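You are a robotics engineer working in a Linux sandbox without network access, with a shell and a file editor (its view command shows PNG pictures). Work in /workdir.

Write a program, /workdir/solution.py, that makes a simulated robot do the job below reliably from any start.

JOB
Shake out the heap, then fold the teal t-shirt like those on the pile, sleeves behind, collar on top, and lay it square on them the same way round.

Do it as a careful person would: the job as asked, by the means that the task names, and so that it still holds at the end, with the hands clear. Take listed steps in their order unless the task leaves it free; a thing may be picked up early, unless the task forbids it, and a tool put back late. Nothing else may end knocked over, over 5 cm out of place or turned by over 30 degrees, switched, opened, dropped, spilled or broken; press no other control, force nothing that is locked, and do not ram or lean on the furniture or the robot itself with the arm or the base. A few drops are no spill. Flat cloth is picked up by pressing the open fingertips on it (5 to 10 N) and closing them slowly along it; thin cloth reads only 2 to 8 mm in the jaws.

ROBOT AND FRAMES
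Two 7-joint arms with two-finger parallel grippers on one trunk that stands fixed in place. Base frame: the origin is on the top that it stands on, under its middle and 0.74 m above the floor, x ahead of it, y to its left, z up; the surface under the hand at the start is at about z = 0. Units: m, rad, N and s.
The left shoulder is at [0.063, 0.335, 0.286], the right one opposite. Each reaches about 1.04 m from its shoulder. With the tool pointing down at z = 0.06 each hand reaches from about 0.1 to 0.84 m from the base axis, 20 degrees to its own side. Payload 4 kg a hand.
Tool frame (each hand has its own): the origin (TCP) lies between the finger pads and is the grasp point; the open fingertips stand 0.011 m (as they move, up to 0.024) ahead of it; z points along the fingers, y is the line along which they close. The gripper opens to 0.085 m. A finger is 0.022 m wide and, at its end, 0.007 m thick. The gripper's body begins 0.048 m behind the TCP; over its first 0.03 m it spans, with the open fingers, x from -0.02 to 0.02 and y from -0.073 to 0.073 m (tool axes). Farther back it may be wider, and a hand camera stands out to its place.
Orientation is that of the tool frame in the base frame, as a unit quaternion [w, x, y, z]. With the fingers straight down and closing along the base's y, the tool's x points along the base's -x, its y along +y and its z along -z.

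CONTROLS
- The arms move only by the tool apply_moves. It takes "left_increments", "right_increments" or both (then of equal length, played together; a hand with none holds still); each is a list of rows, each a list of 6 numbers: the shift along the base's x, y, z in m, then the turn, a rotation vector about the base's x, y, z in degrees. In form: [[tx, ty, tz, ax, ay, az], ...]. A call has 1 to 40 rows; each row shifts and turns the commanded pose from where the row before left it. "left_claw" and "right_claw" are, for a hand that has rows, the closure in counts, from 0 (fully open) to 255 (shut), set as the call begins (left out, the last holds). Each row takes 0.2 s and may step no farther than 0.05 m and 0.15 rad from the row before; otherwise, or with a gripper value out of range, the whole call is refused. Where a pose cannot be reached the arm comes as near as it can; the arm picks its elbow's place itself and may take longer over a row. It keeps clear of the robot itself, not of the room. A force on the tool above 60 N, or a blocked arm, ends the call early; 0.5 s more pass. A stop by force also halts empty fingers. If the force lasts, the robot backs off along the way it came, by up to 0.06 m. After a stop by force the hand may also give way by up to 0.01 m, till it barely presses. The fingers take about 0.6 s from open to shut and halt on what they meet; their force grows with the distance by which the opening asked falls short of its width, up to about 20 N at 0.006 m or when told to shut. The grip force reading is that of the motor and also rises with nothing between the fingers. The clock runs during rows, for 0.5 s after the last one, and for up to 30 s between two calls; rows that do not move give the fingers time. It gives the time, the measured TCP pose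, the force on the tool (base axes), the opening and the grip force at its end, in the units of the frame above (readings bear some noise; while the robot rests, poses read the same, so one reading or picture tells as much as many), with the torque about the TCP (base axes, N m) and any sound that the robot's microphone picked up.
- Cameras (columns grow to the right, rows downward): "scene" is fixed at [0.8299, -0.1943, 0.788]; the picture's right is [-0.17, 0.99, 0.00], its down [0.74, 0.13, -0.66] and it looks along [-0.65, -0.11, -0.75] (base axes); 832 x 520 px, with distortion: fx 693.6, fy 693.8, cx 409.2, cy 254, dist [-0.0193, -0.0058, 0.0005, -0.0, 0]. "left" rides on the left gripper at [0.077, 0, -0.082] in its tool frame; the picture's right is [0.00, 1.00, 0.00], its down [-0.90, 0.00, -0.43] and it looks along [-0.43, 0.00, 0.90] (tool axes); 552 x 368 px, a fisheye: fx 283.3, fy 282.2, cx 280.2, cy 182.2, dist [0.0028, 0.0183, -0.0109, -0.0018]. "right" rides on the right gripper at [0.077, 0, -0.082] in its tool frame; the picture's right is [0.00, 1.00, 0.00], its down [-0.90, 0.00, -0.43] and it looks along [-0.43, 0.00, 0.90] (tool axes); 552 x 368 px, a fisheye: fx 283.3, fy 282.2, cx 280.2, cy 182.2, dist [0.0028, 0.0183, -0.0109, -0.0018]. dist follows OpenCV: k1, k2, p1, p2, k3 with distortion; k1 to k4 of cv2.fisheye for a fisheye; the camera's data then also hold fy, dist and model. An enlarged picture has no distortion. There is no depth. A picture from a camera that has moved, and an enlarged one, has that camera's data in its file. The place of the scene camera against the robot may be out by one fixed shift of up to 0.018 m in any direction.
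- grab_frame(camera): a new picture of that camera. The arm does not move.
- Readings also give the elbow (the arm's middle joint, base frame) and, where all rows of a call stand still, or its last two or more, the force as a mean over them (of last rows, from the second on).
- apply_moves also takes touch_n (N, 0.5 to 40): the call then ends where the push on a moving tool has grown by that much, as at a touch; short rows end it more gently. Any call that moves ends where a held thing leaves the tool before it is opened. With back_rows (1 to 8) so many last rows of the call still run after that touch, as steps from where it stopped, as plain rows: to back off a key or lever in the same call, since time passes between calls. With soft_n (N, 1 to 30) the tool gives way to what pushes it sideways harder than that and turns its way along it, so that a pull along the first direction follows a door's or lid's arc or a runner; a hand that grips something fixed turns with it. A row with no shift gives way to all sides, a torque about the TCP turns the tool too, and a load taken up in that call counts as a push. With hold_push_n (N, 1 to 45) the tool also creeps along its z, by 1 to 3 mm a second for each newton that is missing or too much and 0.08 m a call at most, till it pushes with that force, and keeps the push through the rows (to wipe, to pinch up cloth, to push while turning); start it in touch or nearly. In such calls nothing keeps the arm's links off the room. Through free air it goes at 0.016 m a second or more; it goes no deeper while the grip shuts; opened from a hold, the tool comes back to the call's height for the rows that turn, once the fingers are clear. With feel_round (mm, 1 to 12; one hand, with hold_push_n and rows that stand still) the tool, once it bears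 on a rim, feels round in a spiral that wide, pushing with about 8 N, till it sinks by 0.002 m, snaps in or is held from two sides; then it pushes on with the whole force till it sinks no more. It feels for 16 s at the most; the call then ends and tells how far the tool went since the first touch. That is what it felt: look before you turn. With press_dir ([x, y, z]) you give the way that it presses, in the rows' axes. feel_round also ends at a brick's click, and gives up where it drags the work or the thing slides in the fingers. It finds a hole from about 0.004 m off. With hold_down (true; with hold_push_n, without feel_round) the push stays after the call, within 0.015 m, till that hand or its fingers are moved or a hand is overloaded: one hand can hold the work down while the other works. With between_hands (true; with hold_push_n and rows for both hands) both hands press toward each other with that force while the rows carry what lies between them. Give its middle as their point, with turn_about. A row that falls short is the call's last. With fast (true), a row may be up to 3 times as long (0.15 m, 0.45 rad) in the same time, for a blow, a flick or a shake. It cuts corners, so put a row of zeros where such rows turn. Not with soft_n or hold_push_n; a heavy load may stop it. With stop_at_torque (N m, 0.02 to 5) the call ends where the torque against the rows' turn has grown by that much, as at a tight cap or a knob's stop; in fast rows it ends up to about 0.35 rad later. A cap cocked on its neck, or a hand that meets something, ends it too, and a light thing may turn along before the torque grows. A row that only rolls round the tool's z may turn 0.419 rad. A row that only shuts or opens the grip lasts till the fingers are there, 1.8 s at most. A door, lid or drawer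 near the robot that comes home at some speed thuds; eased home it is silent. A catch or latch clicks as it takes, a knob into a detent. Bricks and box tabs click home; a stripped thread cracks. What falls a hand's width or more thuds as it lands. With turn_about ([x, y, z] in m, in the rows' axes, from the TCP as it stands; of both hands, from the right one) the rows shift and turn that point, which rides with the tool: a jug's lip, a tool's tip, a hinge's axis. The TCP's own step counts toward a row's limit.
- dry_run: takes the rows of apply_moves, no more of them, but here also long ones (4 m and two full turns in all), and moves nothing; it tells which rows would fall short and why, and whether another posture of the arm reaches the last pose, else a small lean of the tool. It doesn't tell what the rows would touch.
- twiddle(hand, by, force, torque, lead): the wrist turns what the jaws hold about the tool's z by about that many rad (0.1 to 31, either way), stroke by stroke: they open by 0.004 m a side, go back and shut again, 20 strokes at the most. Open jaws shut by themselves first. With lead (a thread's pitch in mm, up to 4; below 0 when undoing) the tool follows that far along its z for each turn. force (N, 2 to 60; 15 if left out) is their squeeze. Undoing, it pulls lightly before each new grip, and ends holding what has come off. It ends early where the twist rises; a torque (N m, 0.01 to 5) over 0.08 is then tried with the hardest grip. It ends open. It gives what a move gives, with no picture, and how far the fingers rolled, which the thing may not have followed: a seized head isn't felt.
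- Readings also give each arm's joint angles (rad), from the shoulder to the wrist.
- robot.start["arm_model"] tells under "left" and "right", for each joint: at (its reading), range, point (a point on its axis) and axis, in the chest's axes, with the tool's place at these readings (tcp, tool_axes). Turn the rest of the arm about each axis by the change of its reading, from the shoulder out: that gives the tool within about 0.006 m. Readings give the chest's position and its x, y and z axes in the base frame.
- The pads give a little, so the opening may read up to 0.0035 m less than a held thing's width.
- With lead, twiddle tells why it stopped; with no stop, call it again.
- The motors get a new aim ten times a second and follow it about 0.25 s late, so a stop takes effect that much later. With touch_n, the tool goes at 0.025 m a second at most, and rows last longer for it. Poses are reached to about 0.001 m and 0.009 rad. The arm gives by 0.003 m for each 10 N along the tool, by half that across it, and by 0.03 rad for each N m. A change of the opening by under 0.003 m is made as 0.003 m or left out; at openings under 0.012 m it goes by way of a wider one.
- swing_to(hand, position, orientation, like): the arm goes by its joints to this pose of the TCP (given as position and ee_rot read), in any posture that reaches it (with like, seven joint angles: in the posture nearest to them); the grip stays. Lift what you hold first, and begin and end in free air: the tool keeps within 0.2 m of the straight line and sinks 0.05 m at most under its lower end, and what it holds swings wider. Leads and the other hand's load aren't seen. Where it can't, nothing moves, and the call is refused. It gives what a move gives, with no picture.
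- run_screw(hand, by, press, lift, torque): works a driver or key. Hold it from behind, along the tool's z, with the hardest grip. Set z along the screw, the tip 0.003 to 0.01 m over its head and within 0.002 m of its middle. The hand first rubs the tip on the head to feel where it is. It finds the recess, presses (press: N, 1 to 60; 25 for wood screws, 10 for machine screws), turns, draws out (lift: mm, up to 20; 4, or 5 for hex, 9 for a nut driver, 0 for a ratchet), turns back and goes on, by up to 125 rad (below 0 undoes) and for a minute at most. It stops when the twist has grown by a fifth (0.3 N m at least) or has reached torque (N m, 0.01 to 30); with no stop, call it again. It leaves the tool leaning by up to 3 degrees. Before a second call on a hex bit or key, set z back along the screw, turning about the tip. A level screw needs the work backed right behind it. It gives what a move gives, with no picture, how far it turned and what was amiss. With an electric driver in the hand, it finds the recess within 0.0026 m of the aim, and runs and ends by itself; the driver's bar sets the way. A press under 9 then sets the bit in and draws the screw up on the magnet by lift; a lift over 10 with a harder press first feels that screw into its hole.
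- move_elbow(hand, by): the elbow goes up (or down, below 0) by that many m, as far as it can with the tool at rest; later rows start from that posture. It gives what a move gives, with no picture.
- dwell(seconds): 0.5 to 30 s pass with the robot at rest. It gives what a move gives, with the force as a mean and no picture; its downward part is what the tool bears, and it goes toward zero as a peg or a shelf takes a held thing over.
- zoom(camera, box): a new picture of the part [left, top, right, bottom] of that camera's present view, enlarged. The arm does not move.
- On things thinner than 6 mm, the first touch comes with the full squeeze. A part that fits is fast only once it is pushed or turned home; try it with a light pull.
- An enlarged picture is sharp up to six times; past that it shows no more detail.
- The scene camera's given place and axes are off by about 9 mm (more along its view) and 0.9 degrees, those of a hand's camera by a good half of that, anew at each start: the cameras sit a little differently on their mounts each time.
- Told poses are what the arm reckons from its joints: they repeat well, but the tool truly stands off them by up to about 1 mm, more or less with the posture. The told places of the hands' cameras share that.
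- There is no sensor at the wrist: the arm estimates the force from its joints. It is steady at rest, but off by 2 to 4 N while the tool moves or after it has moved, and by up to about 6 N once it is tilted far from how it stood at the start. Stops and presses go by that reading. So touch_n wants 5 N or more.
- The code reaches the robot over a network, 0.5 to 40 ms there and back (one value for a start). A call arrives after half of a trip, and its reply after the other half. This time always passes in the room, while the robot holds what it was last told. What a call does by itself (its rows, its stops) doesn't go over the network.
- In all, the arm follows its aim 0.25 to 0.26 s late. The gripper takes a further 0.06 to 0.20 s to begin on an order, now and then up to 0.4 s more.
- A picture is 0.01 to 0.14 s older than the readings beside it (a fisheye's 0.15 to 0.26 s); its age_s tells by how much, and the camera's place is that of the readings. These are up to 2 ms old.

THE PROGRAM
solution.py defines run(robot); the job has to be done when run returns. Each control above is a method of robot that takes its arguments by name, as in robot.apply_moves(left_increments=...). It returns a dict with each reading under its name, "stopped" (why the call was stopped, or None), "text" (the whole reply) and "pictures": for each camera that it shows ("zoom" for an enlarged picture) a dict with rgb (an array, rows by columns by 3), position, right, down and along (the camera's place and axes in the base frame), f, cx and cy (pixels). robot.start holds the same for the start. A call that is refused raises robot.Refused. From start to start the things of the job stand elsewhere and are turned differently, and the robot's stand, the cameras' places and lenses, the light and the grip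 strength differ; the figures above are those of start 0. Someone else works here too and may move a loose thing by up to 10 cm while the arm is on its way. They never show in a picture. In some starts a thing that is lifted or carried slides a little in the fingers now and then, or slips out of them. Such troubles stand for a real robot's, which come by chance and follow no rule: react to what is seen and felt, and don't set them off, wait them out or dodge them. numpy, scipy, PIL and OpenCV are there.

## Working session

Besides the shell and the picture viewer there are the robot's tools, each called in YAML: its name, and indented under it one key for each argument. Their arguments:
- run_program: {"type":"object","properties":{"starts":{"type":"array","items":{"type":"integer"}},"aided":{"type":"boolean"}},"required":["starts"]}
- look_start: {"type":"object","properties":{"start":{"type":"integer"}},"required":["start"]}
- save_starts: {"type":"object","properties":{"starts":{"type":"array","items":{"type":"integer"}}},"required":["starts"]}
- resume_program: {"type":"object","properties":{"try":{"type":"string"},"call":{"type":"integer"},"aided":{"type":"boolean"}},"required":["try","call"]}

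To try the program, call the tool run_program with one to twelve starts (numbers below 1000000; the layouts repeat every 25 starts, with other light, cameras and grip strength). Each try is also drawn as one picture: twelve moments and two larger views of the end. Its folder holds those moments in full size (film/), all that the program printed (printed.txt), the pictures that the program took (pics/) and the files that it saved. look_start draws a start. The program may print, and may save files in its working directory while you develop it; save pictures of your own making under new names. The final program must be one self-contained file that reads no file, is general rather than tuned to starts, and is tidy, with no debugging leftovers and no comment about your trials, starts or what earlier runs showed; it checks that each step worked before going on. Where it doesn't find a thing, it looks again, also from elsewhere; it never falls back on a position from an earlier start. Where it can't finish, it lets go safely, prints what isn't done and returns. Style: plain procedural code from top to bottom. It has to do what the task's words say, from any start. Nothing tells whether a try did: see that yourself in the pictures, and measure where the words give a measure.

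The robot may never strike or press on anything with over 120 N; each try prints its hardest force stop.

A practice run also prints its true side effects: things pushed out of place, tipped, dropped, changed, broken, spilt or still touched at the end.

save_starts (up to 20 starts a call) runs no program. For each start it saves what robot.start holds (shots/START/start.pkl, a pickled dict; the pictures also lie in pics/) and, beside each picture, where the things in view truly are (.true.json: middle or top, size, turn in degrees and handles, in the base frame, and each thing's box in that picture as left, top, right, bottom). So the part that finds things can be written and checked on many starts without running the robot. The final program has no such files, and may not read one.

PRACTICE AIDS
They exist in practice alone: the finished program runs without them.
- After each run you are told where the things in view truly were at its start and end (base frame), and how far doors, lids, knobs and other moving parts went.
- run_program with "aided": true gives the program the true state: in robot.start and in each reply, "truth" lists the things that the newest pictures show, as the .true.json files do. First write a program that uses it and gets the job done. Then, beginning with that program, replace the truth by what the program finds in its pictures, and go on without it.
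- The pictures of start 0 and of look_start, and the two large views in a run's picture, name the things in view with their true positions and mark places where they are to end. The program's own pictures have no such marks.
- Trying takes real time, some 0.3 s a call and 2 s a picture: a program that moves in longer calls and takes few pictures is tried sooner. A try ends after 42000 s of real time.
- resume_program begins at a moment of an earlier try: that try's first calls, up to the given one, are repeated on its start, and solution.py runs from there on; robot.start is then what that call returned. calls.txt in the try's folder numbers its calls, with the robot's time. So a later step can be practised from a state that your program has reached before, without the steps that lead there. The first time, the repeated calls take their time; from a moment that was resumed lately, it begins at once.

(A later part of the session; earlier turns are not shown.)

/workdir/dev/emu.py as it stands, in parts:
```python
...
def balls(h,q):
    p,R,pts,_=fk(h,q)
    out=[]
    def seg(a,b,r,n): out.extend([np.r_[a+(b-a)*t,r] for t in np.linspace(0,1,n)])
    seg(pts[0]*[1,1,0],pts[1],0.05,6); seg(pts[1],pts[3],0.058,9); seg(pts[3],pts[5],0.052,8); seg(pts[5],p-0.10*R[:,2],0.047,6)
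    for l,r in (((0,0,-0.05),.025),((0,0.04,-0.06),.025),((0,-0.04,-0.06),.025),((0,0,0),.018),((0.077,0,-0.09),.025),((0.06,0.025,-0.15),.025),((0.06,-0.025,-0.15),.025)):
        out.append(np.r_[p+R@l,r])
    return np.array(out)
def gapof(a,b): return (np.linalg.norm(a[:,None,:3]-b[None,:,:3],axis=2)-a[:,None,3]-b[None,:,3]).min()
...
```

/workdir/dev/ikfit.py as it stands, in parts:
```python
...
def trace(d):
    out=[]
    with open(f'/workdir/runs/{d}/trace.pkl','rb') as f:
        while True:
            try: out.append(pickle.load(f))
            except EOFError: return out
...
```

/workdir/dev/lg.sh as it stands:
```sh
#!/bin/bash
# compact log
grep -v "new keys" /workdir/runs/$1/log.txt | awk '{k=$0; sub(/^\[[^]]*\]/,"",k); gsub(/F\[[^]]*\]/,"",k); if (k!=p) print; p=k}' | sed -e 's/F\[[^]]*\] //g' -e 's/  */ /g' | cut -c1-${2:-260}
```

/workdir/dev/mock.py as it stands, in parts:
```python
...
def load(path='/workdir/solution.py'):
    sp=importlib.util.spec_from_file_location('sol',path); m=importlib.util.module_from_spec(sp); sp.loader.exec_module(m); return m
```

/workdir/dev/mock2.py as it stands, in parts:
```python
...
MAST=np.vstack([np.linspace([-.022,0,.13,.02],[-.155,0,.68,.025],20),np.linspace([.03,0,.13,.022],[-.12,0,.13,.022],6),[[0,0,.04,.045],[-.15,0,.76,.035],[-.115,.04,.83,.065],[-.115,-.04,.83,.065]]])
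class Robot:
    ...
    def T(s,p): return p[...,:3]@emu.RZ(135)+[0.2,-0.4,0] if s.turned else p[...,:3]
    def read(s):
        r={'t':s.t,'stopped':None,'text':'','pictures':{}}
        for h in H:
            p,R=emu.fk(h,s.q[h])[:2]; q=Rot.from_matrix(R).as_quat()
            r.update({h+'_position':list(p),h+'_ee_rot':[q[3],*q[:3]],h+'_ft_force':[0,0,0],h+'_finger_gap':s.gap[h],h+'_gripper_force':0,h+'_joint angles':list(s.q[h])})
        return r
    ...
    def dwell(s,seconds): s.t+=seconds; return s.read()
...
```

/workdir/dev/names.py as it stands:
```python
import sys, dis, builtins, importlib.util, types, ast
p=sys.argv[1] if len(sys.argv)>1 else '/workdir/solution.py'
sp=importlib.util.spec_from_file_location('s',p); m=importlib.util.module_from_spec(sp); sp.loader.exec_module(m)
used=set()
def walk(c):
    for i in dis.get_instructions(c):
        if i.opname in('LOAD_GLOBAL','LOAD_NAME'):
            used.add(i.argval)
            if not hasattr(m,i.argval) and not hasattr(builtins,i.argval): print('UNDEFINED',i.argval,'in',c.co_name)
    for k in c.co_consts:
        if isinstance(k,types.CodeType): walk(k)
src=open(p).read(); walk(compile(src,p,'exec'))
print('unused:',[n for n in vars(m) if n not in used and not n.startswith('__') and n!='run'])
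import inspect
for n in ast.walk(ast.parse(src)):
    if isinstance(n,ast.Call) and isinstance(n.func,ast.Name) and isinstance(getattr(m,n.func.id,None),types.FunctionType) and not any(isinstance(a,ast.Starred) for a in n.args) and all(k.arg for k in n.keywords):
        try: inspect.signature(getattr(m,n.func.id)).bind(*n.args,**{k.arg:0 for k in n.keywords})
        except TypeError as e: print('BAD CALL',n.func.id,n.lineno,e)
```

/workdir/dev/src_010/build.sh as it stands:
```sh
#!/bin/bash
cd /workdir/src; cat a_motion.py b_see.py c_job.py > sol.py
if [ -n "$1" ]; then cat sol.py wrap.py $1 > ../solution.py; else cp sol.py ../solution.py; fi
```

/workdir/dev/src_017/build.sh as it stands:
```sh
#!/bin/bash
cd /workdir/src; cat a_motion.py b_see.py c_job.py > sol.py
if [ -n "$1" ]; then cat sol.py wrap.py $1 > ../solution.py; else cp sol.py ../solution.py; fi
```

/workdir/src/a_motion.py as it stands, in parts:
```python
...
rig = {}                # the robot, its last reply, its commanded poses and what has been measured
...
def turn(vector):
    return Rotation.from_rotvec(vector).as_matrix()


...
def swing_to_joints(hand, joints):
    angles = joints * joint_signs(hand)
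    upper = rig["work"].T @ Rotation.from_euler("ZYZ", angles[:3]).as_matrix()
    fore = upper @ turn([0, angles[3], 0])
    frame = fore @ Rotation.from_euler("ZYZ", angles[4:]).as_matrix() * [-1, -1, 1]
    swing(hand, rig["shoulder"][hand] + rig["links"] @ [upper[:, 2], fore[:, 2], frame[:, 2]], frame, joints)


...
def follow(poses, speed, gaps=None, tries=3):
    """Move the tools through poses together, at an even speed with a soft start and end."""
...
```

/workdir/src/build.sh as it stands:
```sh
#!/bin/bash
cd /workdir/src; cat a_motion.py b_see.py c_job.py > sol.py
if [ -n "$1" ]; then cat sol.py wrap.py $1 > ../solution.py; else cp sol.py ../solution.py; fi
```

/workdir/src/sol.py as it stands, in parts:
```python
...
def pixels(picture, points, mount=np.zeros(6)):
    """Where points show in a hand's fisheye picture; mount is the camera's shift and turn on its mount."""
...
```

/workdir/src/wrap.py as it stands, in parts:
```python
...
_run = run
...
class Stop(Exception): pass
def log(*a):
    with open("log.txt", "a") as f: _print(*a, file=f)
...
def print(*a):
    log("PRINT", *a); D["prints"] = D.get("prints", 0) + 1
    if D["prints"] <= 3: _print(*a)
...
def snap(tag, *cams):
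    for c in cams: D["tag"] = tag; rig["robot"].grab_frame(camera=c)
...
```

```bash
cd /workdir/src; cat > x3.py <<'E'
def experiment(robot):
    global survey
    def survey():
        if rig["behind"]:
            swing_to_joints("right", np.array([0.8, 0, 0, 1.05, 0, 1.0, 1.2]))
            for k, q in enumerate(([0.8, 0.5, 0, 1.05, 0, -1.9, 0], [0.9, 0.8, 0, 0.5, 0, -1.9, 0], [0.9, 0.8, 0, 0.5, 0.6, -1.9, 0], [0.9, 0.8, 0, 0.5, -0.6, -1.9, 0])):
                swing_to_joints("right", np.array(q)); rig["robot"].dwell(seconds=0.5); snap(f"up{k}", "right")
        else:
            for k, q in enumerate(([0, 0.9, 0, 0.5, 0, -1.6, 0], [0.3, 0.9, 0, 0.3, 0, -1.9, 0], [0.3, 0.9, 0, 0.3, 0.6, -1.9, 0], [0.3, 0.9, 0, 0.3, -0.6, -1.9, 0])):
                swing_to_joints("right", np.array(q)); rig["robot"].dwell(seconds=0.5); snap(f"up{k}", "right")
        raise Stop()
    _run(robot)
E
./build.sh x3.py; python3 ../dev/names.py
```

```text
unused: []
```

run_program:
  starts: [600,602]
  aided: true

```text
start 600: the program ran to its end; ended at 0 s after 6 calls; force stops 0; side effects: none; picture: runs/019_start600/film.png
truly, at the start (base frame, m): teal t-shirt middle [0.36, -0.294, 0.041], its own corners (two of the hem, then the upper outer ends) [[0.347, -0.199, 0.009], [0.382, -0.302, 0.001], [0.253, -0.208, 0.008], [0.424, -0.218, 0.001]], the middle of its top edge [0.325, -0.4, 0.004], 12% lying open; folded teal t-shirt middle [0.367, 0.128, 0.029], turned 93.0 degrees; folded teal t-shirt middle [0.352, 0.12, 0.009], turned 90.0 degrees
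truly, at the end (base frame, m): teal t-shirt middle [0.36, -0.294, 0.041], its own corners (two of the hem, then the upper outer ends) [[0.347, -0.199, 0.009], [0.382, -0.302, 0.001], [0.253, -0.208, 0.008], [0.424, -0.218, 0.001]], the middle of its top edge [0.325, -0.4, 0.004], 12% lying open; folded teal t-shirt middle [0.367, 0.128, 0.029], turned 93.0 degrees; folded teal t-shirt middle [0.352, 0.12, 0.009], turned 90.0 degrees
A step failed: it found no way there; nothing moved
A step failed: it found no way there; nothing moved
A step failed: it found no way there; nothing moved

start 602: the program ran to its end; ended at 8 s after 12 calls; force stops 0; side effects: none; picture: runs/019_start602/film.png
truly, at the start (base frame, m): teal t-shirt middle [-0.188, 0.038, 0.041], its own corners (two of the hem, then the upper outer ends) [[-0.246, -0.038, 0.009], [-0.198, 0.06, 0.001], [-0.173, -0.099, 0.008], [-0.287, 0.03, 0.001]], the middle of its top edge [-0.088, 0.089, 0.004], 12% lying open
truly, at the end (base frame, m): teal t-shirt middle [-0.188, 0.038, 0.041], its own corners (two of the hem, then the upper outer ends) [[-0.246, -0.038, 0.009], [-0.198, 0.06, 0.001], [-0.173, -0.099, 0.008], [-0.287, 0.03, 0.001]], the middle of its top edge [-0.088, 0.089, 0.004], 12% lying open
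A step failed: it found no way there; nothing moved
A step failed: it found no way there; nothing moved
A step failed: it found no way there; nothing moved
```

```bash
cd /workdir/src; cat > x3.py <<'E'
def experiment(robot):
    global survey
    def go(q):
        a = np.array(rig["reply"]["right_joint angles"]); q = np.array(q, float)
        n = int(np.abs(q - a)[:6].max() / 1.0) + 1
        for k in range(n): swing_to_joints("right", a + (q - a) * (k + 1) / n)
    def survey():
        if rig["behind"]:
            go([0.8, 0, 0, 1.05, 0, 1.0, 1.2])
            qs = [0.8, 0.5, 0, 1.05, 0, -1.8, 0], [0.9, 0.8, 0, 0.5, 0, -1.8, 0], [0.9, 0.8, 0, 0.5, 0.6, -1.8, 0], [0.9, 0.8, 0, 0.5, -0.6, -1.8, 0]
        else:
            qs = [0, 0.9, 0, 0.5, 0, -1.6, 0], [0.3, 0.9, 0, 0.3, 0, -1.8, 0], [0.3, 0.9, 0, 0.3, 0.6, -1.8, 0], [0.3, 0.9, 0, 0.3, -0.6, -1.8, 0]
        for k, q in enumerate(qs):
            go(q); rig["robot"].dwell(seconds=0.5); snap(f"up{k}", "right")
        raise Stop()
    _run(robot)
E
./build.sh x3.py; python3 ../dev/names.py
```

```text
unused: []
```

run_program:
  starts: [600,602]
  aided: true

```text
start 600: the program ran to its end; ended at 9 s after 9 calls; force stops 0; side effects: none; picture: runs/020_start600/film.png
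truly, at the start (base frame, m): teal t-shirt middle [0.36, -0.294, 0.041], its own corners (two of the hem, then the upper outer ends) [[0.347, -0.199, 0.009], [0.382, -0.302, 0.001], [0.253, -0.208, 0.008], [0.424, -0.218, 0.001]], the middle of its top edge [0.325, -0.4, 0.004], 12% lying open; folded teal t-shirt middle [0.367, 0.128, 0.029], turned 93.0 degrees; folded teal t-shirt middle [0.352, 0.12, 0.009], turned 90.0 degrees
truly, at the end (base frame, m): teal t-shirt middle [0.36, -0.294, 0.041], its own corners (two of the hem, then the upper outer ends) [[0.347, -0.199, 0.009], [0.382, -0.302, 0.001], [0.253, -0.208, 0.008], [0.424, -0.218, 0.001]], the middle of its top edge [0.325, -0.4, 0.004], 12% lying open; folded teal t-shirt middle [0.367, 0.128, 0.029], turned 93.0 degrees; folded teal t-shirt middle [0.352, 0.12, 0.009], turned 90.0 degrees
A step failed: it found no way there; nothing moved
A step failed: it found no way there; nothing moved
A step failed: it found no way there; nothing moved

start 602: the program ran to its end; ended at 42 s after 18 calls; force stops 0; side effects: none; picture: runs/020_start602/film.png
truly, at the start (base frame, m): teal t-shirt middle [-0.188, 0.038, 0.041], its own corners (two of the hem, then the upper outer ends) [[-0.246, -0.038, 0.009], [-0.198, 0.06, 0.001], [-0.173, -0.099, 0.008], [-0.287, 0.03, 0.001]], the middle of its top edge [-0.088, 0.089, 0.004], 12% lying open
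truly, at the end (base frame, m): teal t-shirt middle [-0.188, 0.038, 0.041], its own corners (two of the hem, then the upper outer ends) [[-0.246, -0.038, 0.009], [-0.198, 0.06, 0.001], [-0.173, -0.099, 0.008], [-0.287, 0.03, 0.001]], the middle of its top edge [-0.088, 0.089, 0.004], 12% lying open
A step failed: it found no way there; nothing moved
A step failed: it found no way there; nothing moved
A step failed: it found no way there; nothing moved
```

```bash
cd /workdir; for s in 600 602; do dev/lg.sh 020_start$s | sed -e 's/swing_to swing<swing_to_joints | l [^|]*|//' | head -24; done; ls runs/020_start60*/*.pkl; cat dev/raw.py
```

```text
[2s t=3.0 c1]  r [ 0.687 -0.486 0.47 ] g85.2/0 q[-0. 0.2 0.3 1.4 -0. 0.7 -2.1]
[4s t=5.9 c2]  r [ 0.864 -0.429 0.7 ] g85.2/0 q[ 0. 0.5 0.2 1.1 0.1 -0.1 -1.5]
[6s t=8.9 c3]  r [ 0.822 -0.351 0.891] g85.2/0 q[-0. 0.7 0.1 0.8 0. -0.8 -0.7]
 !! refused swing_to it found no way there; nothing moved
PRINT A step failed: it found no way there; nothing moved
 !! refused swing_to it found no way there; nothing moved
PRINT A step failed: it found no way there; nothing moved
 !! refused swing_to it found no way there; nothing moved
PRINT A step failed: it found no way there; nothing moved
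 !! refused swing_to it found no way there; nothing moved
PRINT A step failed: it found no way there; nothing moved
 !! refused swing_to it found no way there; nothing moved
PRINT A step failed: it found no way there; nothing moved
 !! refused swing_to it found no way there; nothing moved
PRINT A step failed: it found no way there; nothing moved
PRINT Not done: the shirt does not lie neatly folded on the pile.
mount [0. 0. 0. 0. 0. 0.]
[2s t=4.0 c1]  r [0.441 0.063 0.721] g85.2/0 q[ 0.8 0. 0. 1. -0. 1. 1.2]
[4s t=7.4 c2]  r [0.52 0.145 0.898] g85.2/0 q[ 0.8 0.2 0. 1. -0.1 0.1 0.9]
 !! refused swing_to it found no way there; nothing moved
PRINT A step failed: it found no way there; nothing moved
[7s t=10.8 c3]  r [0.441 0.063 0.721] g85.2/0 q[ 0.8 -0. -0. 1.1 0. 1. 1.2]
[9s t=14.3 c4]  r [0.522 0.143 0.898] g85.2/0 q[ 0.8 0.2 0. 1. -0. 0.1 0.8]
 !! refused swing_to it found no way there; nothing moved
PRINT A step failed: it found no way there; nothing moved
[11s t=17.7 c5]  r [0.441 0.063 0.72 ] g85.2/0 q[ 0.7 -0. -0.1 1.1 0. 1. 1.2]
[13s t=21.1 c6]  r [0.525 0.14 0.898] g85.2/0 q[ 0.7 0.2 -0.1 1. -0. 0.1 0.8]
 !! refused swing_to it found no way there; nothing moved
PRINT A step failed: it found no way there; nothing moved
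[15s t=24.6 c7]  r [0.441 0.062 0.72 ] g85.2/0 q[ 0.7 0. -0.1 1.1 -0. 1. 1.2]
[18s t=28.0 c8]  r [0.53 0.136 0.897] g85.2/0 q[ 0.7 0.2 -0.1 1. 0. 0.1 0.8]
 !! refused swing_to it found no way there; nothing moved
PRINT A step failed: it found no way there; nothing moved
[20s t=31.5 c9]  r [0.441 0.062 0.721] g85.2/0 q[ 0.6 0. -0.2 1.1 -0. 1. 1.2]
[22s t=35.0 c10]  r [0.531 0.134 0.899] g85.2/0 q[ 0.7 0.2 -0.1 1. -0. 0.1 0.8]
 !! refused swing_to it found no way there; nothing moved
PRINT A step failed: it found no way there; nothing moved
[25s t=38.5 c11]  r [0.442 0.063 0.72 ] g85.2/0 q[ 0.6 0. -0.2 1. 0. 1. 1.2]
[27s t=41.9 c12]  r [0.533 0.136 0.898] g85.2/0 q[ 0.7 0.2 -0.1 1. 0. 0.1 0.8]
 !! refused swing_to it found no way there; nothing moved
PRINT A step failed: it found no way there; nothing moved
runs/020_start600/trace.pkl
runs/020_start602/trace.pkl
import sys,glob,pickle; sys.path.insert(0,'/workdir/dev')
from top import *
cols,w=int(sys.argv[1]),int(sys.argv[2]); ims=[]
for a in sys.argv[3:]:
    for f in sorted(glob.glob('/workdir/runs/'+a+'*.pkl')):
        p,T=pickle.load(open(f,'rb')); im=p['rgb']
        im=cv2.resize(np.clip(255*(im/255.)**0.75,0,255).astype(np.uint8),(w,int(w*im.shape[0]/im.shape[1])),interpolation=cv2.INTER_AREA)
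        cv2.putText(im,'/'.join(f.split('/')[-2:])[:-4],(3,12),0,0.4,(255,0,0)); ims.append(im)
sheet(ims,cols)
```

```bash
cd /workdir/src; cat > x3.py <<'E'
def experiment(robot):
    global survey, swing
    _swing = swing
    def go(q):
        global swing
        a = np.array(rig["reply"]["right_joint angles"]); q = np.array(q, float); poses = []
        swing = lambda hand, tcp, frame, joints: poses.append((tcp, frame))
        for k in range(20): swing_to_joints("right", a + (q - a) * (k + 1) / 20)
        swing = _swing
        follow({"right": poses}, 0.3, tries=1)
    def survey():
        if rig["behind"]:
            go([0.8, 0, 0, 1.05, 0, 1.0, 1.2])
            qs = [0.8, 0.5, 0, 1.05, 0, -1.5, 0], [0.9, 0.8, 0, 0.5, 0, -1.8, 0], [0.9, 0.8, 0, 0.5, 0.6, -1.8, 0], [0.9, 0.8, 0, 0.5, -0.6, -1.8, 0]
        else:
            qs = [0, 0.9, 0, 0.5, 0, -1.5, 0], [0.3, 0.9, 0, 0.3, 0, -1.8, 0], [0.3, 0.9, 0, 0.3, 0.6, -1.8, 0], [0.3, 0.9, 0, 0.3, -0.6, -1.8, 0]
        for k, q in enumerate(qs):
            try: go(q)
            except RuntimeError as e: log(e)
            rig["robot"].dwell(seconds=0.5); snap(f"up{k}", "right")
        raise Stop()
    _run(robot)
E
./build.sh x3.py; python3 ../dev/names.py
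```

```text
unused: []
```

run_program:
  starts: [600,602]
  aided: true

```text
start 600: the program ran to its end; ended at 15 s after 12 calls; force stops 0; side effects: none; picture: runs/021_start600/film.png
truly, at the start (base frame, m): teal t-shirt middle [0.36, -0.294, 0.041], its own corners (two of the hem, then the upper outer ends) [[0.347, -0.199, 0.009], [0.382, -0.302, 0.001], [0.253, -0.208, 0.008], [0.424, -0.218, 0.001]], the middle of its top edge [0.325, -0.4, 0.004], 12% lying open; folded teal t-shirt middle [0.367, 0.128, 0.029], turned 93.0 degrees; folded teal t-shirt middle [0.352, 0.12, 0.009], turned 90.0 degrees
truly, at the end (base frame, m): teal t-shirt middle [0.36, -0.294, 0.041], its own corners (two of the hem, then the upper outer ends) [[0.347, -0.199, 0.009], [0.382, -0.302, 0.001], [0.253, -0.208, 0.008], [0.424, -0.218, 0.001]], the middle of its top edge [0.325, -0.4, 0.004], 12% lying open; folded teal t-shirt middle [0.367, 0.128, 0.029], turned 93.0 degrees; folded teal t-shirt middle [0.352, 0.12, 0.009], turned 90.0 degrees
dev time limit

start 602: the program ran to its end; ended at 15 s after 13 calls; force stops 0; side effects: none; picture: runs/021_start602/film.png
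truly, at the start (base frame, m): teal t-shirt middle [-0.188, 0.038, 0.041], its own corners (two of the hem, then the upper outer ends) [[-0.246, -0.038, 0.009], [-0.198, 0.06, 0.001], [-0.173, -0.099, 0.008], [-0.287, 0.03, 0.001]], the middle of its top edge [-0.088, 0.089, 0.004], 12% lying open
truly, at the end (base frame, m): teal t-shirt middle [-0.188, 0.038, 0.041], its own corners (two of the hem, then the upper outer ends) [[-0.246, -0.038, 0.009], [-0.198, 0.06, 0.001], [-0.173, -0.099, 0.008], [-0.287, 0.03, 0.001]], the middle of its top edge [-0.088, 0.089, 0.004], 12% lying open
dev time limit
```

```bash
cd /workdir; python3 dev/raw.py 4 480 "021_start600/p" "021_start602/p"; for s in 600 602; do dev/lg.sh 021_start$s | sed -e 's/| l [^|]*|//' | grep -v dwell| head -24; done
```

```text
[3s t=5.2 c1] go<survey  r [ 0.668 -0.33 0.908] g85.2/0 q[ 0.2 0.9 0.9 0.5 -0.7 -1.4 -0.2]
 p001_right_up0 call 3
[6s t=7.8 c4] go<survey  r [ 0.488 -0.198 0.918] g85.2/0 q[ 0.4 0.9 0.9 0.3 -0.8 -1.7 -0.1]
 p002_right_up1 call 6
[9s t=10.5 c7] go<survey  r [ 0.455 -0.029 0.868] g85.2/0 q[ 0.5 0.9 1.1 0.3 -0.4 -1.8 -0.2]
 p003_right_up2 call 9
[11s t=13.7 c10] go<survey  r [ 0.556 -0.355 0.868] g85.2/0 q[ 0.4 0.9 0.5 0.3 -1.1 -1.7 -0.1]
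 p004_right_up3 call 12
PRINT dev time limit
mount [0. 0. 0. 0. 0. 0.]
[2s t=2.4 c1] go<survey  r [0.441 0.062 0.721] g85.2/0 q[ 0.9 0. 0.1 1. -0. 1. 1.2]
[4s t=5.9 c2] go<survey  r [0.431 0.051 0.971] g85.2/0 q[ 0.6 0.5 -0.5 1. 0.2 -1.5 0.2]
 p001_right_up0 call 4
[7s t=8.2 c5] go<survey  r [0.345 0.028 0.935] g85.2/0 q[ 0.8 0.8 -0.4 0.5 0.4 -1.8 0.1]
 p002_right_up1 call 7
[9s t=11.0 c8] go<survey  r [0.219 0.144 0.884] g85.2/0 q[ 0.9 0.8 -0.1 0.5 0.7 -1.8 0. ]
 p003_right_up2 call 10
[12s t=14.2 c11] go<survey  r [ 0.486 -0.067 0.884] g85.2/0 q[ 0.7 0.9 -0.7 0.5 0. -1.8 0.2]
 p004_right_up3 call 13
PRINT dev time limit
mount [0. 0. 0. 0. 0. 0.]
```

View /workdir/pics/m.png

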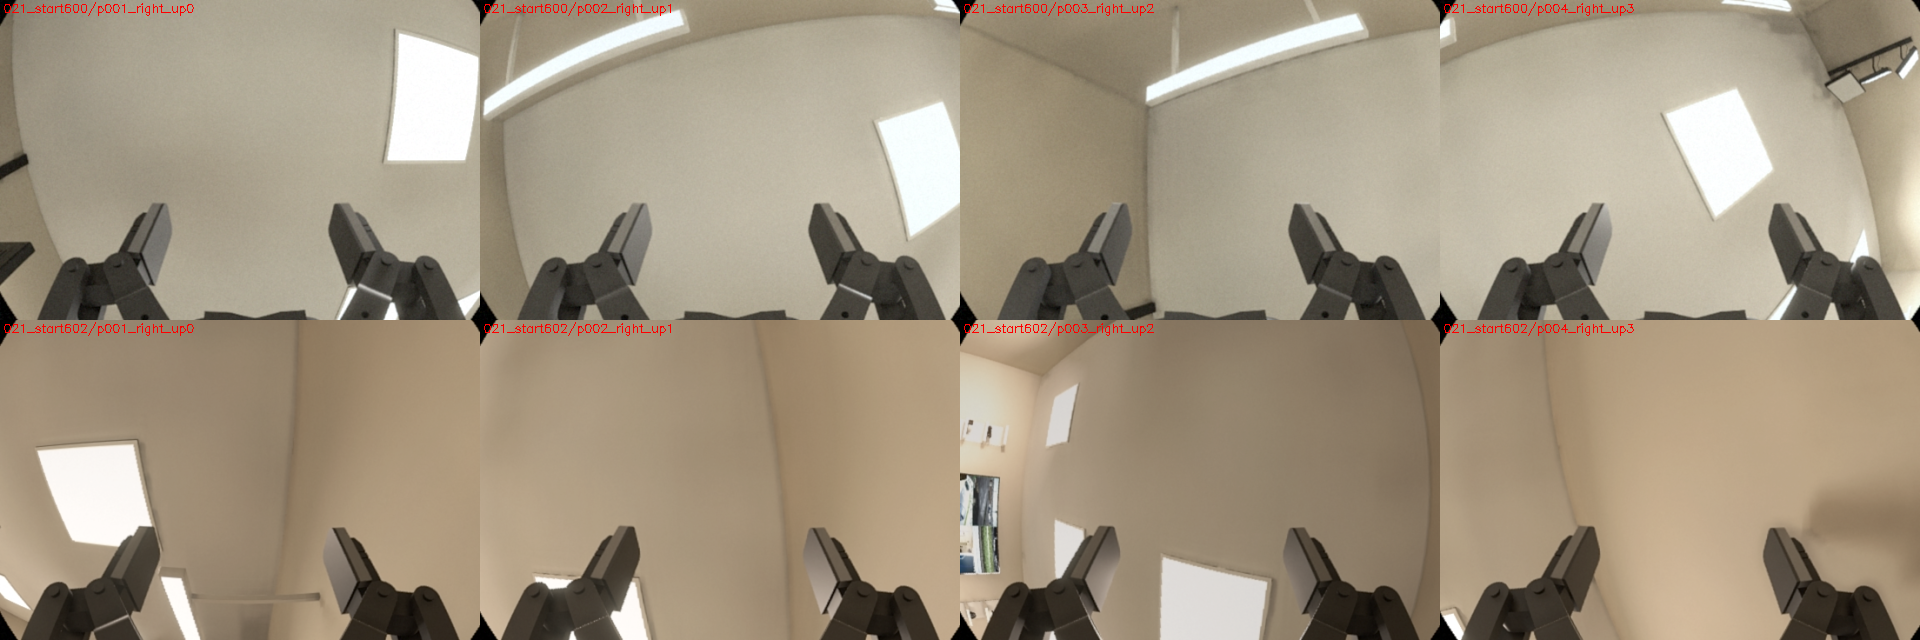

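```bash
cd /workdir; cat > dev/lamp.py <<'E'
import pickle,numpy as np,sys
sys.path.insert(0,'src'); import sol
from scipy.optimize import least_squares
np.set_printoptions(precision=3,suppress=True)
L=lambda r,k:pickle.load(open(f'runs/021_start{r}/p00{k+1}_right_up{k}.pkl','rb'))[0]
s=552/480
def tri(obs):
    f=least_squares(lambda x:np.concatenate([sol.pixels(p,x)-np.array(uv)*s for p,uv in obs]),[0,0,1.3]); return f.x,np.abs(f.fun).max()
a,b,c=L(600,1),L(600,2),L(600,3)
print('near end', tri([(a,(205,20)),(b,(403,25)),(c,(14,28))]))
print('far end', tri([(a,(5,108)),(b,(188,97))]))
print('bracket far at lamp', tri([(a,(30,82)),(b,(215,73))]))
p=L(602,0)
R=sol.turn([0,0,np.radians(-135)])
for name,uv in (('end',(173,252)),('arm at lamp',(195,277)),('arm at wall',(320,277)),('lamp',(190,318))):
  for z in (1.2,1.25):
    f=least_squares(lambda x:sol.pixels(p,np.r_[x,z])-np.array(uv)*s,[0,-0.2]); print(name,z,f.x,R@np.r_[f.x,z]+[0.2,-0.4,0])
E
python3 dev/lamp.py; cat dev/mock2.py
```

```text
near end (array([ 0.075, -0.235,  1.245]), np.float64(1.5971056221570095))
far end (array([0.08 , 0.372, 1.236]), np.float64(1.9316741076786457))
bracket far at lamp (array([0.016, 0.292, 1.265]), np.float64(0.7611406925004758))
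end 1.2 [0.538 0.362] [ 0.076 -1.037  1.2  ]
end 1.25 [0.565 0.422] [ 0.099 -1.098  1.25 ]
arm at lamp 1.2 [0.622 0.4  ] [ 0.043 -1.122  1.2  ]
arm at lamp 1.25 [0.662 0.466] [ 0.062 -1.198  1.25 ]
arm at wall 1.2 [0.826 0.21 ] [-0.235 -1.133  1.2  ]
arm at wall 1.25 [0.899 0.245] [-0.262 -1.209  1.25 ]
lamp 1.2 [0.748 0.599] [ 0.095 -1.353  1.2  ]
lamp 1.25 [0.809 0.697] [ 0.121 -1.465  1.25 ]
"""kinematic mock with the true room: wall, mast, joint limits"""
import inspect, sys, os, pickle, importlib.util, numpy as np, cv2, traceback
from scipy.spatial.transform import Rotation as Rot
sys.path.insert(0,'/workdir/dev')
import emu
from ikfit import step
from mock import load
np.set_printoptions(precision=2,suppress=True,linewidth=220,legacy='1.25')
H=emu.HANDS
MAST=np.vstack([np.linspace([-.022,0,.13,.02],[-.155,0,.68,.025],20),np.linspace([.03,0,.13,.022],[-.12,0,.13,.022],6),[[0,0,.04,.045],[-.15,0,.76,.035],[-.115,.04,.83,.065],[-.115,-.04,.83,.065]]])
class Robot:
    class Refused(Exception): pass
    def __init__(s,start=0,quiet=False):
        s.start=pickle.load(open(f'/workdir/shots/{start}/start.pkl','rb')); emu.set_arms(s.start); s.turned=start%25 in(2,3,6,18)
        s.q={h:np.array(s.start[h+'_joint angles'],float) for h in H}; s.cmd={h:emu.fk(h,s.q[h])[:2] for h in H}; s.t=0; s.gap={h:0.085 for h in H}; s.n=0; s.quiet=quiet; s.bad=[]
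    def T(s,p): return p[...,:3]@emu.RZ(135)+[0.2,-0.4,0] if s.turned else p[...,:3]
    def read(s):
        r={'t':s.t,'stopped':None,'text':'','pictures':{}}
        for h in H:
            p,R=emu.fk(h,s.q[h])[:2]; q=Rot.from_matrix(R).as_quat()
            r.update({h+'_position':list(p),h+'_ee_rot':[q[3],*q[:3]],h+'_ft_force':[0,0,0],h+'_finger_gap':s.gap[h],h+'_gripper_force':0,h+'_joint angles':list(s.q[h])})
        return r
    def begin(s): s.m=dict(gap=9,wall=9,ml=9,mr=9,ll=9,lr=9); s.j={}
    def check(s):
        b={h:emu.balls(h,s.q[h]) for h in H}; m=s.m
        m['gap']=min(m['gap'],emu.gapof(*b.values()))
        for h in H:
            m['wall']=min(m['wall'],(s.T(b[h])[:,0]-b[h][:,3]).min()+0.26); m['m'+h[0]]=min(m['m'+h[0]],emu.gapof(b[h],MAST))
            lo,hi=emu.S['arm'][h]['range'].T; room=np.minimum(hi-s.q[h],s.q[h]-lo)
            if room.min()<m['l'+h[0]]: m['l'+h[0]]=room.min(); s.j[h]=room.argmin()+1
    def end(s,what):
        s.n+=1; m=s.m; who=[x.function for x in inspect.stack(0) if x.function not in ('end','apply_moves','play','follow','move','swing_to','swing','swing_to_point','swing_to_joints')][0]
        bad=m['gap']<0.015 or m['wall']<0.03 or min(m['ml'],m['mr'])<0.012 or min(m['ll'],m['lr'])<-0.02 or 'BAD' in what
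        line=f"{s.n:3d} t={s.t:5.1f} {who[:12]:12s} {what} gap {m['gap']:.2f} wall {m['wall']:.2f} mast {m['ml']:.3f} {m['mr']:.3f} lim j{s.j['left']} {m['ll']:.2f} j{s.j['right']} {m['lr']:.2f} "+' '.join(f"{s.T(s.cmd[h][0])} {np.degrees(np.arccos(-s.cmd[h][1][2,2].clip(-1,1))):.0f} {np.round(s.q[h],1)}" for h in H).replace('  ',' ').replace('[ ','[')+(' <<<<' if bad else '')
        if bad: s.bad.append(line)
        if not s.quiet and (bad or what not in('r 1',)): print(line)
        return s.read()
    def apply_moves(s,**k):
        n=max(len(k.get(h+'_increments',[])) for h in H); assert 1<=n<=40; f=3 if k.get('fast') else 1; s.begin()
        for h in H:
            if h+'_claw' in k: assert h+'_increments' in k; s.gap[h]=max(0.004,0.085*(1-k[h+'_claw']/255))
        for i in range(n):
            for h in H:
                if h+'_increments' not in k: continue
                r=np.array(k[h+'_increments'][i],float); assert np.linalg.norm(r[:3])<=0.05*f+1e-6 and np.radians(np.linalg.norm(r[3:]))<=0.15*f+1e-6,r
                p,R=s.cmd[h]; s.cmd[h]=(p+r[:3],cv2.Rodrigues(np.radians(r[3:]))[0]@R)
                s.q[h]=step(h,step(h,s.q[h],p+r[:3]/2,cv2.Rodrigues(np.radians(r[3:])/2)[0]@R,it=3),*s.cmd[h],it=3)
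            s.check()
        s.t+=0.2*n+0.5; return s.end(f'r{n:2d}')
    def swing_to(s,hand,position,orientation,like):
        o=orientation; a=s.cmd[hand][0]; s.cmd[hand]=(np.array(position),Rot.from_quat([*o[1:],o[0]]).as_matrix()); b=s.cmd[hand][0]
        q0=s.q[hand]; q1=step(hand,np.array(like),*s.cmd[hand],it=20); s.begin(); dev=0; sink=0
        for f in np.linspace(0,1,15):
            s.q[hand]=q0+f*(q1-q0); s.check(); p=emu.fk(hand,s.q[hand])[0]
            dev=max(dev,np.linalg.norm(np.linspace(a,b,50)-p,axis=1).min()); sink=max(sink,min(a[2],b[2])-p[2])
        s.t+=0.8+abs(q0-q1).max()/0.35
        return s.end(f'swing d{dev:.2f} off{abs(q1-like).max():.2f}'+(' BAD' if dev>0.19 or sink>0.045 else ''))
    def dwell(s,seconds): s.t+=seconds; return s.read()
def scenario(m,start,py,yaw,quiet=False,px=0.365):
    r=Robot(start,quiet); st=m.STEPS; m.STEPS=0; m.print=lambda *a:None; m.run(r); m.STEPS=st
    def W(p):
        p=np.r_[p[:2],0.]; return m.to_work((p-[0.2,-0.4,0])@emu.RZ(-135) if r.turned else p)[:2]
    r.W=W
    def fp(*a):
        mid=W([px,py]); y=m.bearing(W(np.array([px,py])+m.axes(yaw)[0])-mid)
        return dict(middle=mid,yaw=y,length=.347,width=.27,top=.038,near=mid[1]-.138,slant=90,print=mid+np.array([[.02,-.04],[.02,.04]])@m.axes(y))
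    m.find_pile=fp; m.true_up_camera=lambda *a:0.038; m.find_table_edge=lambda p:0.575; m.take_picture=lambda h:h; m.plan_view=lambda p,z:p
    return r
def blob(m,c,rad=0.04): return (np.linalg.norm(m.PLAN-c,axis=-1)<rad).astype(np.uint8)
if __name__=='__main__':
    m=load('/workdir/src/sol.py'); start,py,yaw=int(sys.argv[1]),float(sys.argv[2]),float(sys.argv[3]); r=scenario(m,start,py,yaw,len(sys.argv)>4)
    try:
        m.survey(); m.pick_up(*r.W([0.25,-0.234]),130)
        m.teal_patches=lambda *a:[blob(m,m.where('right')[:2]+[0.11,-0.03] if r.turned else m.where('left')[:2]+[0.04,-0.11])]
        m.shake_out(); m.look_beside(0.43,-0.39)
        m.fold_in_half({'right':(0.13,-0.08,5),'left':(0.5,-0.22,-50)} if r.turned else {'left':(0.23,-0.145,-20),'right':(0.5,-0.44,-76)},0.357); m.look_beside(0.43,-0.39)
        m.fold_onto_pile(dict(fold=np.array([0.52,0.06 if r.turned else -0.4]),yaw=0,length=.357)); m.lies_square(); m.stand_clear()
    except RuntimeError as e: print('FAIL',e,[f'{f.name}:{f.lineno}' for f in traceback.extract_tb(e.__traceback__)][1:-2])
    if r.quiet: print(start,py,yaw,'t',round(r.t)); print(*r.bad,sep='\n')
```

```bash
cd /workdir; python3 - <<'E'
import pickle,numpy as np,glob
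np.set_printoptions(precision=2,suppress=True,linewidth=200)
for d in sorted(glob.glob('runs/017_*'))[:2]+['runs/018_start609','runs/020_start602','runs/020_start600']:
    f=open(d+'/trace.pkl','rb'); print('==',d); last=None
    while True:
        try: n,k,r=pickle.load(f)
        except EOFError: break
        if n=='swing_to':
            h=k['hand']; q=np.array(r[h+'_joint angles'])
            print(h[0],'from',np.array(last[h+'_joint angles']) if last else None,'like',np.array(k['like']),'err',q-k['like'], 'dt',round(r['t']-(last['t'] if last else 0),1))
        if 'left_joint angles' in r: last=r
E
```

```text
== runs/017_start400
l from None like [-0.28  0.3   0.    1.4   0.    1.2   0.28] err [ 0.03 -0.09  0.04  0.17 -0.01  0.17  0.01] dt 6.7
r from [-0.59  0.39  0.18  1.47 -0.07  1.29 -2.36] like [ 0.37  0.3   0.    1.4   0.    1.2  -0.37] err [-0.06 -0.18 -0.07 -0.05  0.01  0.46 -0.01] dt 6.4
r from [-0.34  0.16 -1.22  2.35  0.21  0.13  0.02] like [0.79 0.3  0.   1.4  0.   1.2  0.26] err [-0.22 -0.26 -0.22  0.97 -0.82 -1.    0.77] dt 3.7
l from [ 1.06  0.83 -0.38  1.13  0.3   1.23 -0.56] like [ 1.24  0.3   0.    1.4   0.    1.2  -0.37] err [ 0.    0.5   0.02 -0.26 -0.01  0.    0.01] dt 1.7
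l from [ 1.58  0.65  0.62  1.56 -0.41  1.06 -0.49] like [ 1.21  0.3   0.    1.4   0.    1.2  -0.84] err [ 0.09  0.3   0.15  0.14 -0.1  -0.2   0.09] dt 2.7
l from [ 1.01  1.13  0.4   0.46 -0.38  1.48 -0.81] like [ 0.93  0.3   0.    1.4   0.    1.2  -0.92] err [ 0.08  0.83  0.4  -0.93 -0.38  0.28  0.1 ] dt 1.5
== runs/017_start401
l from None like [-0.28  0.3   0.    1.4   0.    1.2   0.28] err [-0.01 -0.09  0.    0.17 -0.01  0.16  0.01] dt 6.3
r from [ 0.03  0.29  0.64  1.52 -0.17  1.39 -2.52] like [ 0.37  0.3   0.    1.4   0.    1.2  -0.37] err [-0.04 -0.17 -0.04 -0.05  0.    0.47 -0.  ] dt 7.0
r from [-0.68  0.1  -1.5   2.4  -0.35  0.15  0.59] like [0.79 0.3  0.   1.4  0.   1.2  0.26] err [-0.99 -0.29 -0.96  1.01 -0.87 -0.98  0.85] dt 2.5
l from [ 1.06  0.84 -0.41  1.14  0.32  1.23 -0.58] like [ 1.25  0.3   0.    1.4   0.    1.2  -0.38] err [ 0.01  0.5   0.01 -0.25 -0.01  0.    0.  ] dt 1.9
r from [-0.88  0.25 -1.01  1.11  0.23  1.84 -0.05] like [-0.17  0.3   0.    1.4   0.    1.2   0.17] err [-0.06 -0.15 -0.07 -0.27  0.01  0.63 -0.01] dt 4.1
l from [ 1.61  0.66  0.63  1.54 -0.42  1.08 -0.56] like [ 1.23  0.3   0.    1.4   0.    1.2  -0.91] err [ 0.09  0.31  0.16  0.13 -0.11 -0.18  0.09] dt 2.7
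r from [ 0.    0.52  0.36  1.72 -0.22  0.94 -0.87] like [-0.24  0.3   0.    1.4   0.    1.2  -1.08] err [-0.16  0.23 -0.24  0.3   0.16 -0.27 -0.14] dt 2.3
l from [ 1.01  1.13  0.4   0.47 -0.38  1.44 -0.81] like [ 0.93  0.3   0.    1.4   0.    1.2  -0.91] err [ 0.08  0.83  0.4  -0.92 -0.37  0.24  0.1 ] dt 1.5
r from [-0.13  0.02 -0.5   2.42  0.02  0.69 -0.41] like [ 0.38  0.3   0.    1.4   0.    1.2  -0.4 ] err [-0.75 -0.26 -0.75  1.02  0.04 -0.51 -0.03] dt 1.7
r from [-1.65 -0.69 -1.75  0.78 -0.7   1.9  -0.56] like [ 1.07  0.3   0.    1.4   0.    1.2  -1.07] err [ 0.13  0.18  0.29 -0.59 -0.01  0.56  0.13] dt 8.0
== runs/018_start609
l from None like [-0.28  0.21 -0.    1.57  0.    1.37 -0.  ] err [ 0.05 -0.    0.07  0.   -0.02 -0.    0.02] dt 7.8
r from [-0.02  0.17  0.64  1.5  -0.1   1.51 -2.48] like [ 0.37  0.12  0.    1.35 -0.    1.67 -0.37] err [-0.02  0.   -0.02 -0.    0.    0.   -0.  ] dt 6.8
r from [-0.57  0.13 -1.41  2.39 -0.03  0.13  0.27] like [ 0.78 -0.   -0.    2.42 -0.86  0.2   1.08] err [-0.31  0.01 -0.3  -0.01  0.01 -0.   -0.  ] dt 5.0
l from [ 1.07  0.83 -0.39  1.14  0.3   1.22 -0.57] like [ 1.25  0.8  -0.    1.15 -0.    1.2  -0.38] err [-0.01  0.   -0.01 -0.    0.01  0.   -0.  ] dt 1.7
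l from [ 0.52  0.3   1.09  1.59 -0.27  1.41  0.31] like [-0.28  0.21  0.    1.57 -0.    1.37  0.  ] err [ 0.02  0.    0.02 -0.    0.    0.    0.  ] dt 3.4
l from [ 0.74  0.89 -0.52  1.07  0.41  1.28  0.35] like [ 0.97  0.82  0.    1.09 -0.    1.23  0.6 ] err [-0.01  0.   -0.02 -0.01  0.02  0.   -0.02] dt 2.0
== runs/020_start602
r from None like [0.8  0.   0.   1.05 0.   1.   1.2 ] err [ 0.03  0.    0.03 -0.   -0.01  0.    0.  ] dt 4.0
r from [ 0.83  0.    0.03  1.05 -0.01  1.    1.2 ] like [ 0.82  0.17  0.02  1.05 -0.    0.07  0.8 ] err [-0.02  0.   -0.02 -0.   -0.07  0.    0.06] dt 3.4
r from [ 0.8   0.17  0.01  1.04 -0.07  0.07  0.87] like [0.8  0.   0.   1.05 0.   1.   1.2 ] err [-0.02 -0.   -0.02  0.    0.   -0.01 -0.  ] dt 3.4
r from [ 0.78 -0.   -0.02  1.05  0.    0.99  1.2 ] like [ 0.78  0.17 -0.02  1.05  0.    0.06  0.8 ] err [ 0.03  0.    0.03 -0.   -0.02  0.01  0.01] dt 3.5
r from [ 0.81  0.17  0.02  1.05 -0.02  0.07  0.81] like [0.8  0.   0.   1.05 0.   1.   1.2 ] err [-0.08 -0.   -0.07  0.01  0.   -0.01 -0.  ] dt 3.4
r from [ 0.72 -0.   -0.07  1.06  0.    0.99  1.2 ] like [ 0.75  0.17 -0.05  1.05  0.    0.06  0.8 ] err [-0.01  0.   -0.01 -0.01 -0.02  0.01  0.02] dt 3.4
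r from [ 0.74  0.17 -0.06  1.04 -0.02  0.07  0.82] like [0.8  0.   0.   1.05 0.   1.   1.2 ] err [-0.12  0.   -0.11  0.   -0.01 -0.    0.01] dt 3.5
r from [ 0.68  0.   -0.11  1.05 -0.01  1.    1.21] like [ 0.72  0.17 -0.07  1.05 -0.    0.07  0.81] err [-0.01  0.   -0.01 -0.    0.01  0.   -0.01] dt 3.4
r from [ 0.71  0.17 -0.08  1.05  0.01  0.07  0.8 ] like [0.8  0.   0.   1.05 0.   1.   1.2 ] err [-0.17  0.   -0.17  0.   -0.01 -0.01  0.01] dt 3.5
r from [ 0.63  0.   -0.17  1.05 -0.01  0.99  1.21] like [ 0.68  0.17 -0.11  1.05 -0.    0.06  0.8 ] err [-0.03  0.   -0.03 -0.   -0.   -0.    0.01] dt 3.5
r from [ 0.66  0.17 -0.14  1.05 -0.01  0.06  0.81] like [0.8  0.   0.   1.05 0.   1.   1.2 ] err [-0.19  0.01 -0.19 -0.01  0.    0.   -0.  ] dt 3.5
r from [ 0.61  0.01 -0.19  1.04  0.    1.    1.2 ] like [ 0.67  0.17 -0.13  1.05  0.    0.07  0.8 ] err [ 0.02  0.    0.02 -0.01  0.01  0.01 -0.01] dt 3.4
== runs/020_start600
r from None like [-0.    0.25  0.27  1.38 -0.01  0.67 -2.08] err [-0.01 -0.01 -0.01 -0.    0.    0.01  0.  ] dt 3.0
r from [-0.02  0.24  0.26  1.38 -0.01  0.68 -2.08] like [-0.    0.47  0.18  1.09 -0.01 -0.08 -1.39] err [ 0.01 -0.    0.01  0.    0.09  0.01 -0.1 ] dt 2.9
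r from [ 0.    0.46  0.19  1.09  0.09 -0.08 -1.48] like [-0.    0.68  0.09  0.79 -0.   -0.84 -0.69] err [-0.01 -0.   -0.01 -0.    0.01  0.   -0.01] dt 3.0
```

```bash
cd /workdir; python3 - <<'E'
s=open('dev/mock2.py').read()
s=s.replace("class Robot:","LAMP=np.vstack([np.linspace([.078,-.235,1.25,.035],[.078,.372,1.25,.035],30),np.linspace([-.26,-.155,1.26,.02],[.078,-.155,1.26,.02],15),np.linspace([-.26,.292,1.26,.02],[.078,.292,1.26,.02],15),np.linspace([.09,-1.05,1.25,.035],[.09,-1.6,1.25,.035],20)])\nclass Robot:",1)
s=s.replace("s.m=dict(gap=9,","s.m=dict(lamp=9,gap=9,")
s=s.replace("            lo,hi=emu","            m['lamp']=min(m['lamp'],emu.gapof(np.c_[s.T(b[h]),b[h][:,3]],LAMP))\n            lo,hi=emu")
s=s.replace("bad=m['gap']<0.015 or","bad=m['lamp']<0.04 or m['gap']<0.015 or").replace("wall {m['wall']:.2f} mast","wall {m['wall']:.2f} lamp {m['lamp']:.2f} mast")
open('dev/mock2.py','w').write(s)
E
cat > dev/trip.py <<'E'
import sys; sys.path.insert(0,'/workdir/dev')
from mock2 import *
from scipy.optimize import minimize
r=Robot(2)
def ev(V,show=False):
    worst=[]
    for a,b in zip(V,V[1:]):
        w=[]
        for f in np.linspace(0,1,11):
            B=emu.balls('right',a+f*(b-a)); TB=np.c_[r.T(B),B[:,3]]
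            w.append([emu.gapof(TB,LAMP),emu.gapof(B,MAST),(TB[4:,0]-TB[4:,3]).min()+0.26])
        P=np.array([emu.fk('right',a+f*(b-a))[0] for f in np.linspace(0,1,11)])
        dev=np.linalg.norm(P[:,None]-np.linspace(P[0],P[-1],40),axis=-1).min(1).max(); sink=min(P[0,2],P[-1,2])-P[:,2].min()
        w=np.min(w,0); worst.append(np.r_[w,0.2-dev,0.1-sink])
        if show: print(b,'lamp mast wall',w.round(3),'dev',dev.round(2),'sink',sink.round(2),r.T(P[-1]))
    return np.array(worst)
V0=np.array([[0.8, 0.1, 0, 1.0, 0, 1.0, 1.2], [0.6, -0.25, -0.3, 0.5, 0, 1.2, 0],[0.45,-0.25,-1.3,0.45,0,1.1,0],
   [0.3, -0.2, -2.3, 0.45, 0, 0.9, 0], [0.3, -0.3, -2.4, 1.0, 0, 1.0, 0], [0.3, -0.45, -2.4, 1.35, -0.3, 1.45, 0]])
if __name__=='__main__':
    np.set_printoptions(precision=3)
    ev(V0,True)
    for V in eval(sys.argv[1]): print(); ev(np.array(V,float),True)
E
python3 dev/trip.py "[[[0.8,0.1,0,1,0,1,1.2],[0.6,-0.25,-0.3,0.5,0,1.2,0],[0.3,-0.2,-2.3,0.45,0,0.9,0],[0.3,-0.45,-2.4,1.35,-0.3,1.45,0]],[[0.8,0.1,0,1,0,1,1.2],[0.6,-0.25,-0.3,0.45,0,1.2,0],[0.3,-0.2,-2.3,0.4,0,1.0,0],[0.3,-0.3,-2.4,0.9,0,1.2,0],[0.3,-0.45,-2.4,1.35,-0.3,1.45,0]]]"
```

```text
[ 0.6  -0.25 -0.3   0.5   0.    1.2   0.  ] lamp mast wall [0.15  0.199 0.121] dev 0.04 sink 0.0 [ 0.011 -0.487  1.029]
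[ 0.45 -0.25 -1.3   0.45  0.    1.1   0.  ] lamp mast wall [0.131 0.06  0.121] dev 0.04 sink 0.0 [ 0.346 -0.28   1.   ]
[ 0.3  -0.2  -2.3   0.45  0.    0.9   0.  ] lamp mast wall [0.18  0.063 0.121] dev 0.04 sink 0.0 [0.405 0.045 0.982]
[ 0.3 -0.3 -2.4  1.   0.   1.   0. ] lamp mast wall [0.209 0.179 0.122] dev 0.03 sink 0.0 [0.479 0.097 0.605]
[ 0.3  -0.45 -2.4   1.35 -0.3   1.45  0.  ] lamp mast wall [0.4   0.202 0.122] dev 0.03 sink 0.0 [0.288 0.08  0.315]

[ 0.6  -0.25 -0.3   0.5   0.    1.2   0.  ] lamp mast wall [0.15  0.199 0.121] dev 0.04 sink 0.0 [ 0.011 -0.487  1.029]
[ 0.3  -0.2  -2.3   0.45  0.    0.9   0.  ] lamp mast wall [0.134 0.061 0.121] dev 0.16 sink 0.0 [0.405 0.045 0.982]
[ 0.3  -0.45 -2.4   1.35 -0.3   1.45  0.  ] lamp mast wall [0.209 0.182 0.122] dev 0.12 sink 0.0 [0.288 0.08  0.315]

[ 0.6  -0.25 -0.3   0.45  0.    1.2   0.  ] lamp mast wall [0.133 0.201 0.121] dev 0.05 sink 0.0 [ 0.01  -0.47   1.048]
[ 0.3 -0.2 -2.3  0.4  0.   1.   0. ] lamp mast wall [0.12  0.069 0.121] dev 0.15 sink 0.0 [0.394 0.041 0.975]
[ 0.3 -0.3 -2.4  0.9  0.   1.2  0. ] lamp mast wall [0.2   0.185 0.122] dev 0.03 sink 0.0 [0.448 0.087 0.611]
[ 0.3  -0.45 -2.4   1.35 -0.3   1.45  0.  ] lamp mast wall [0.368 0.202 0.122] dev 0.03 sink 0.0 [0.288 0.08  0.315]
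```

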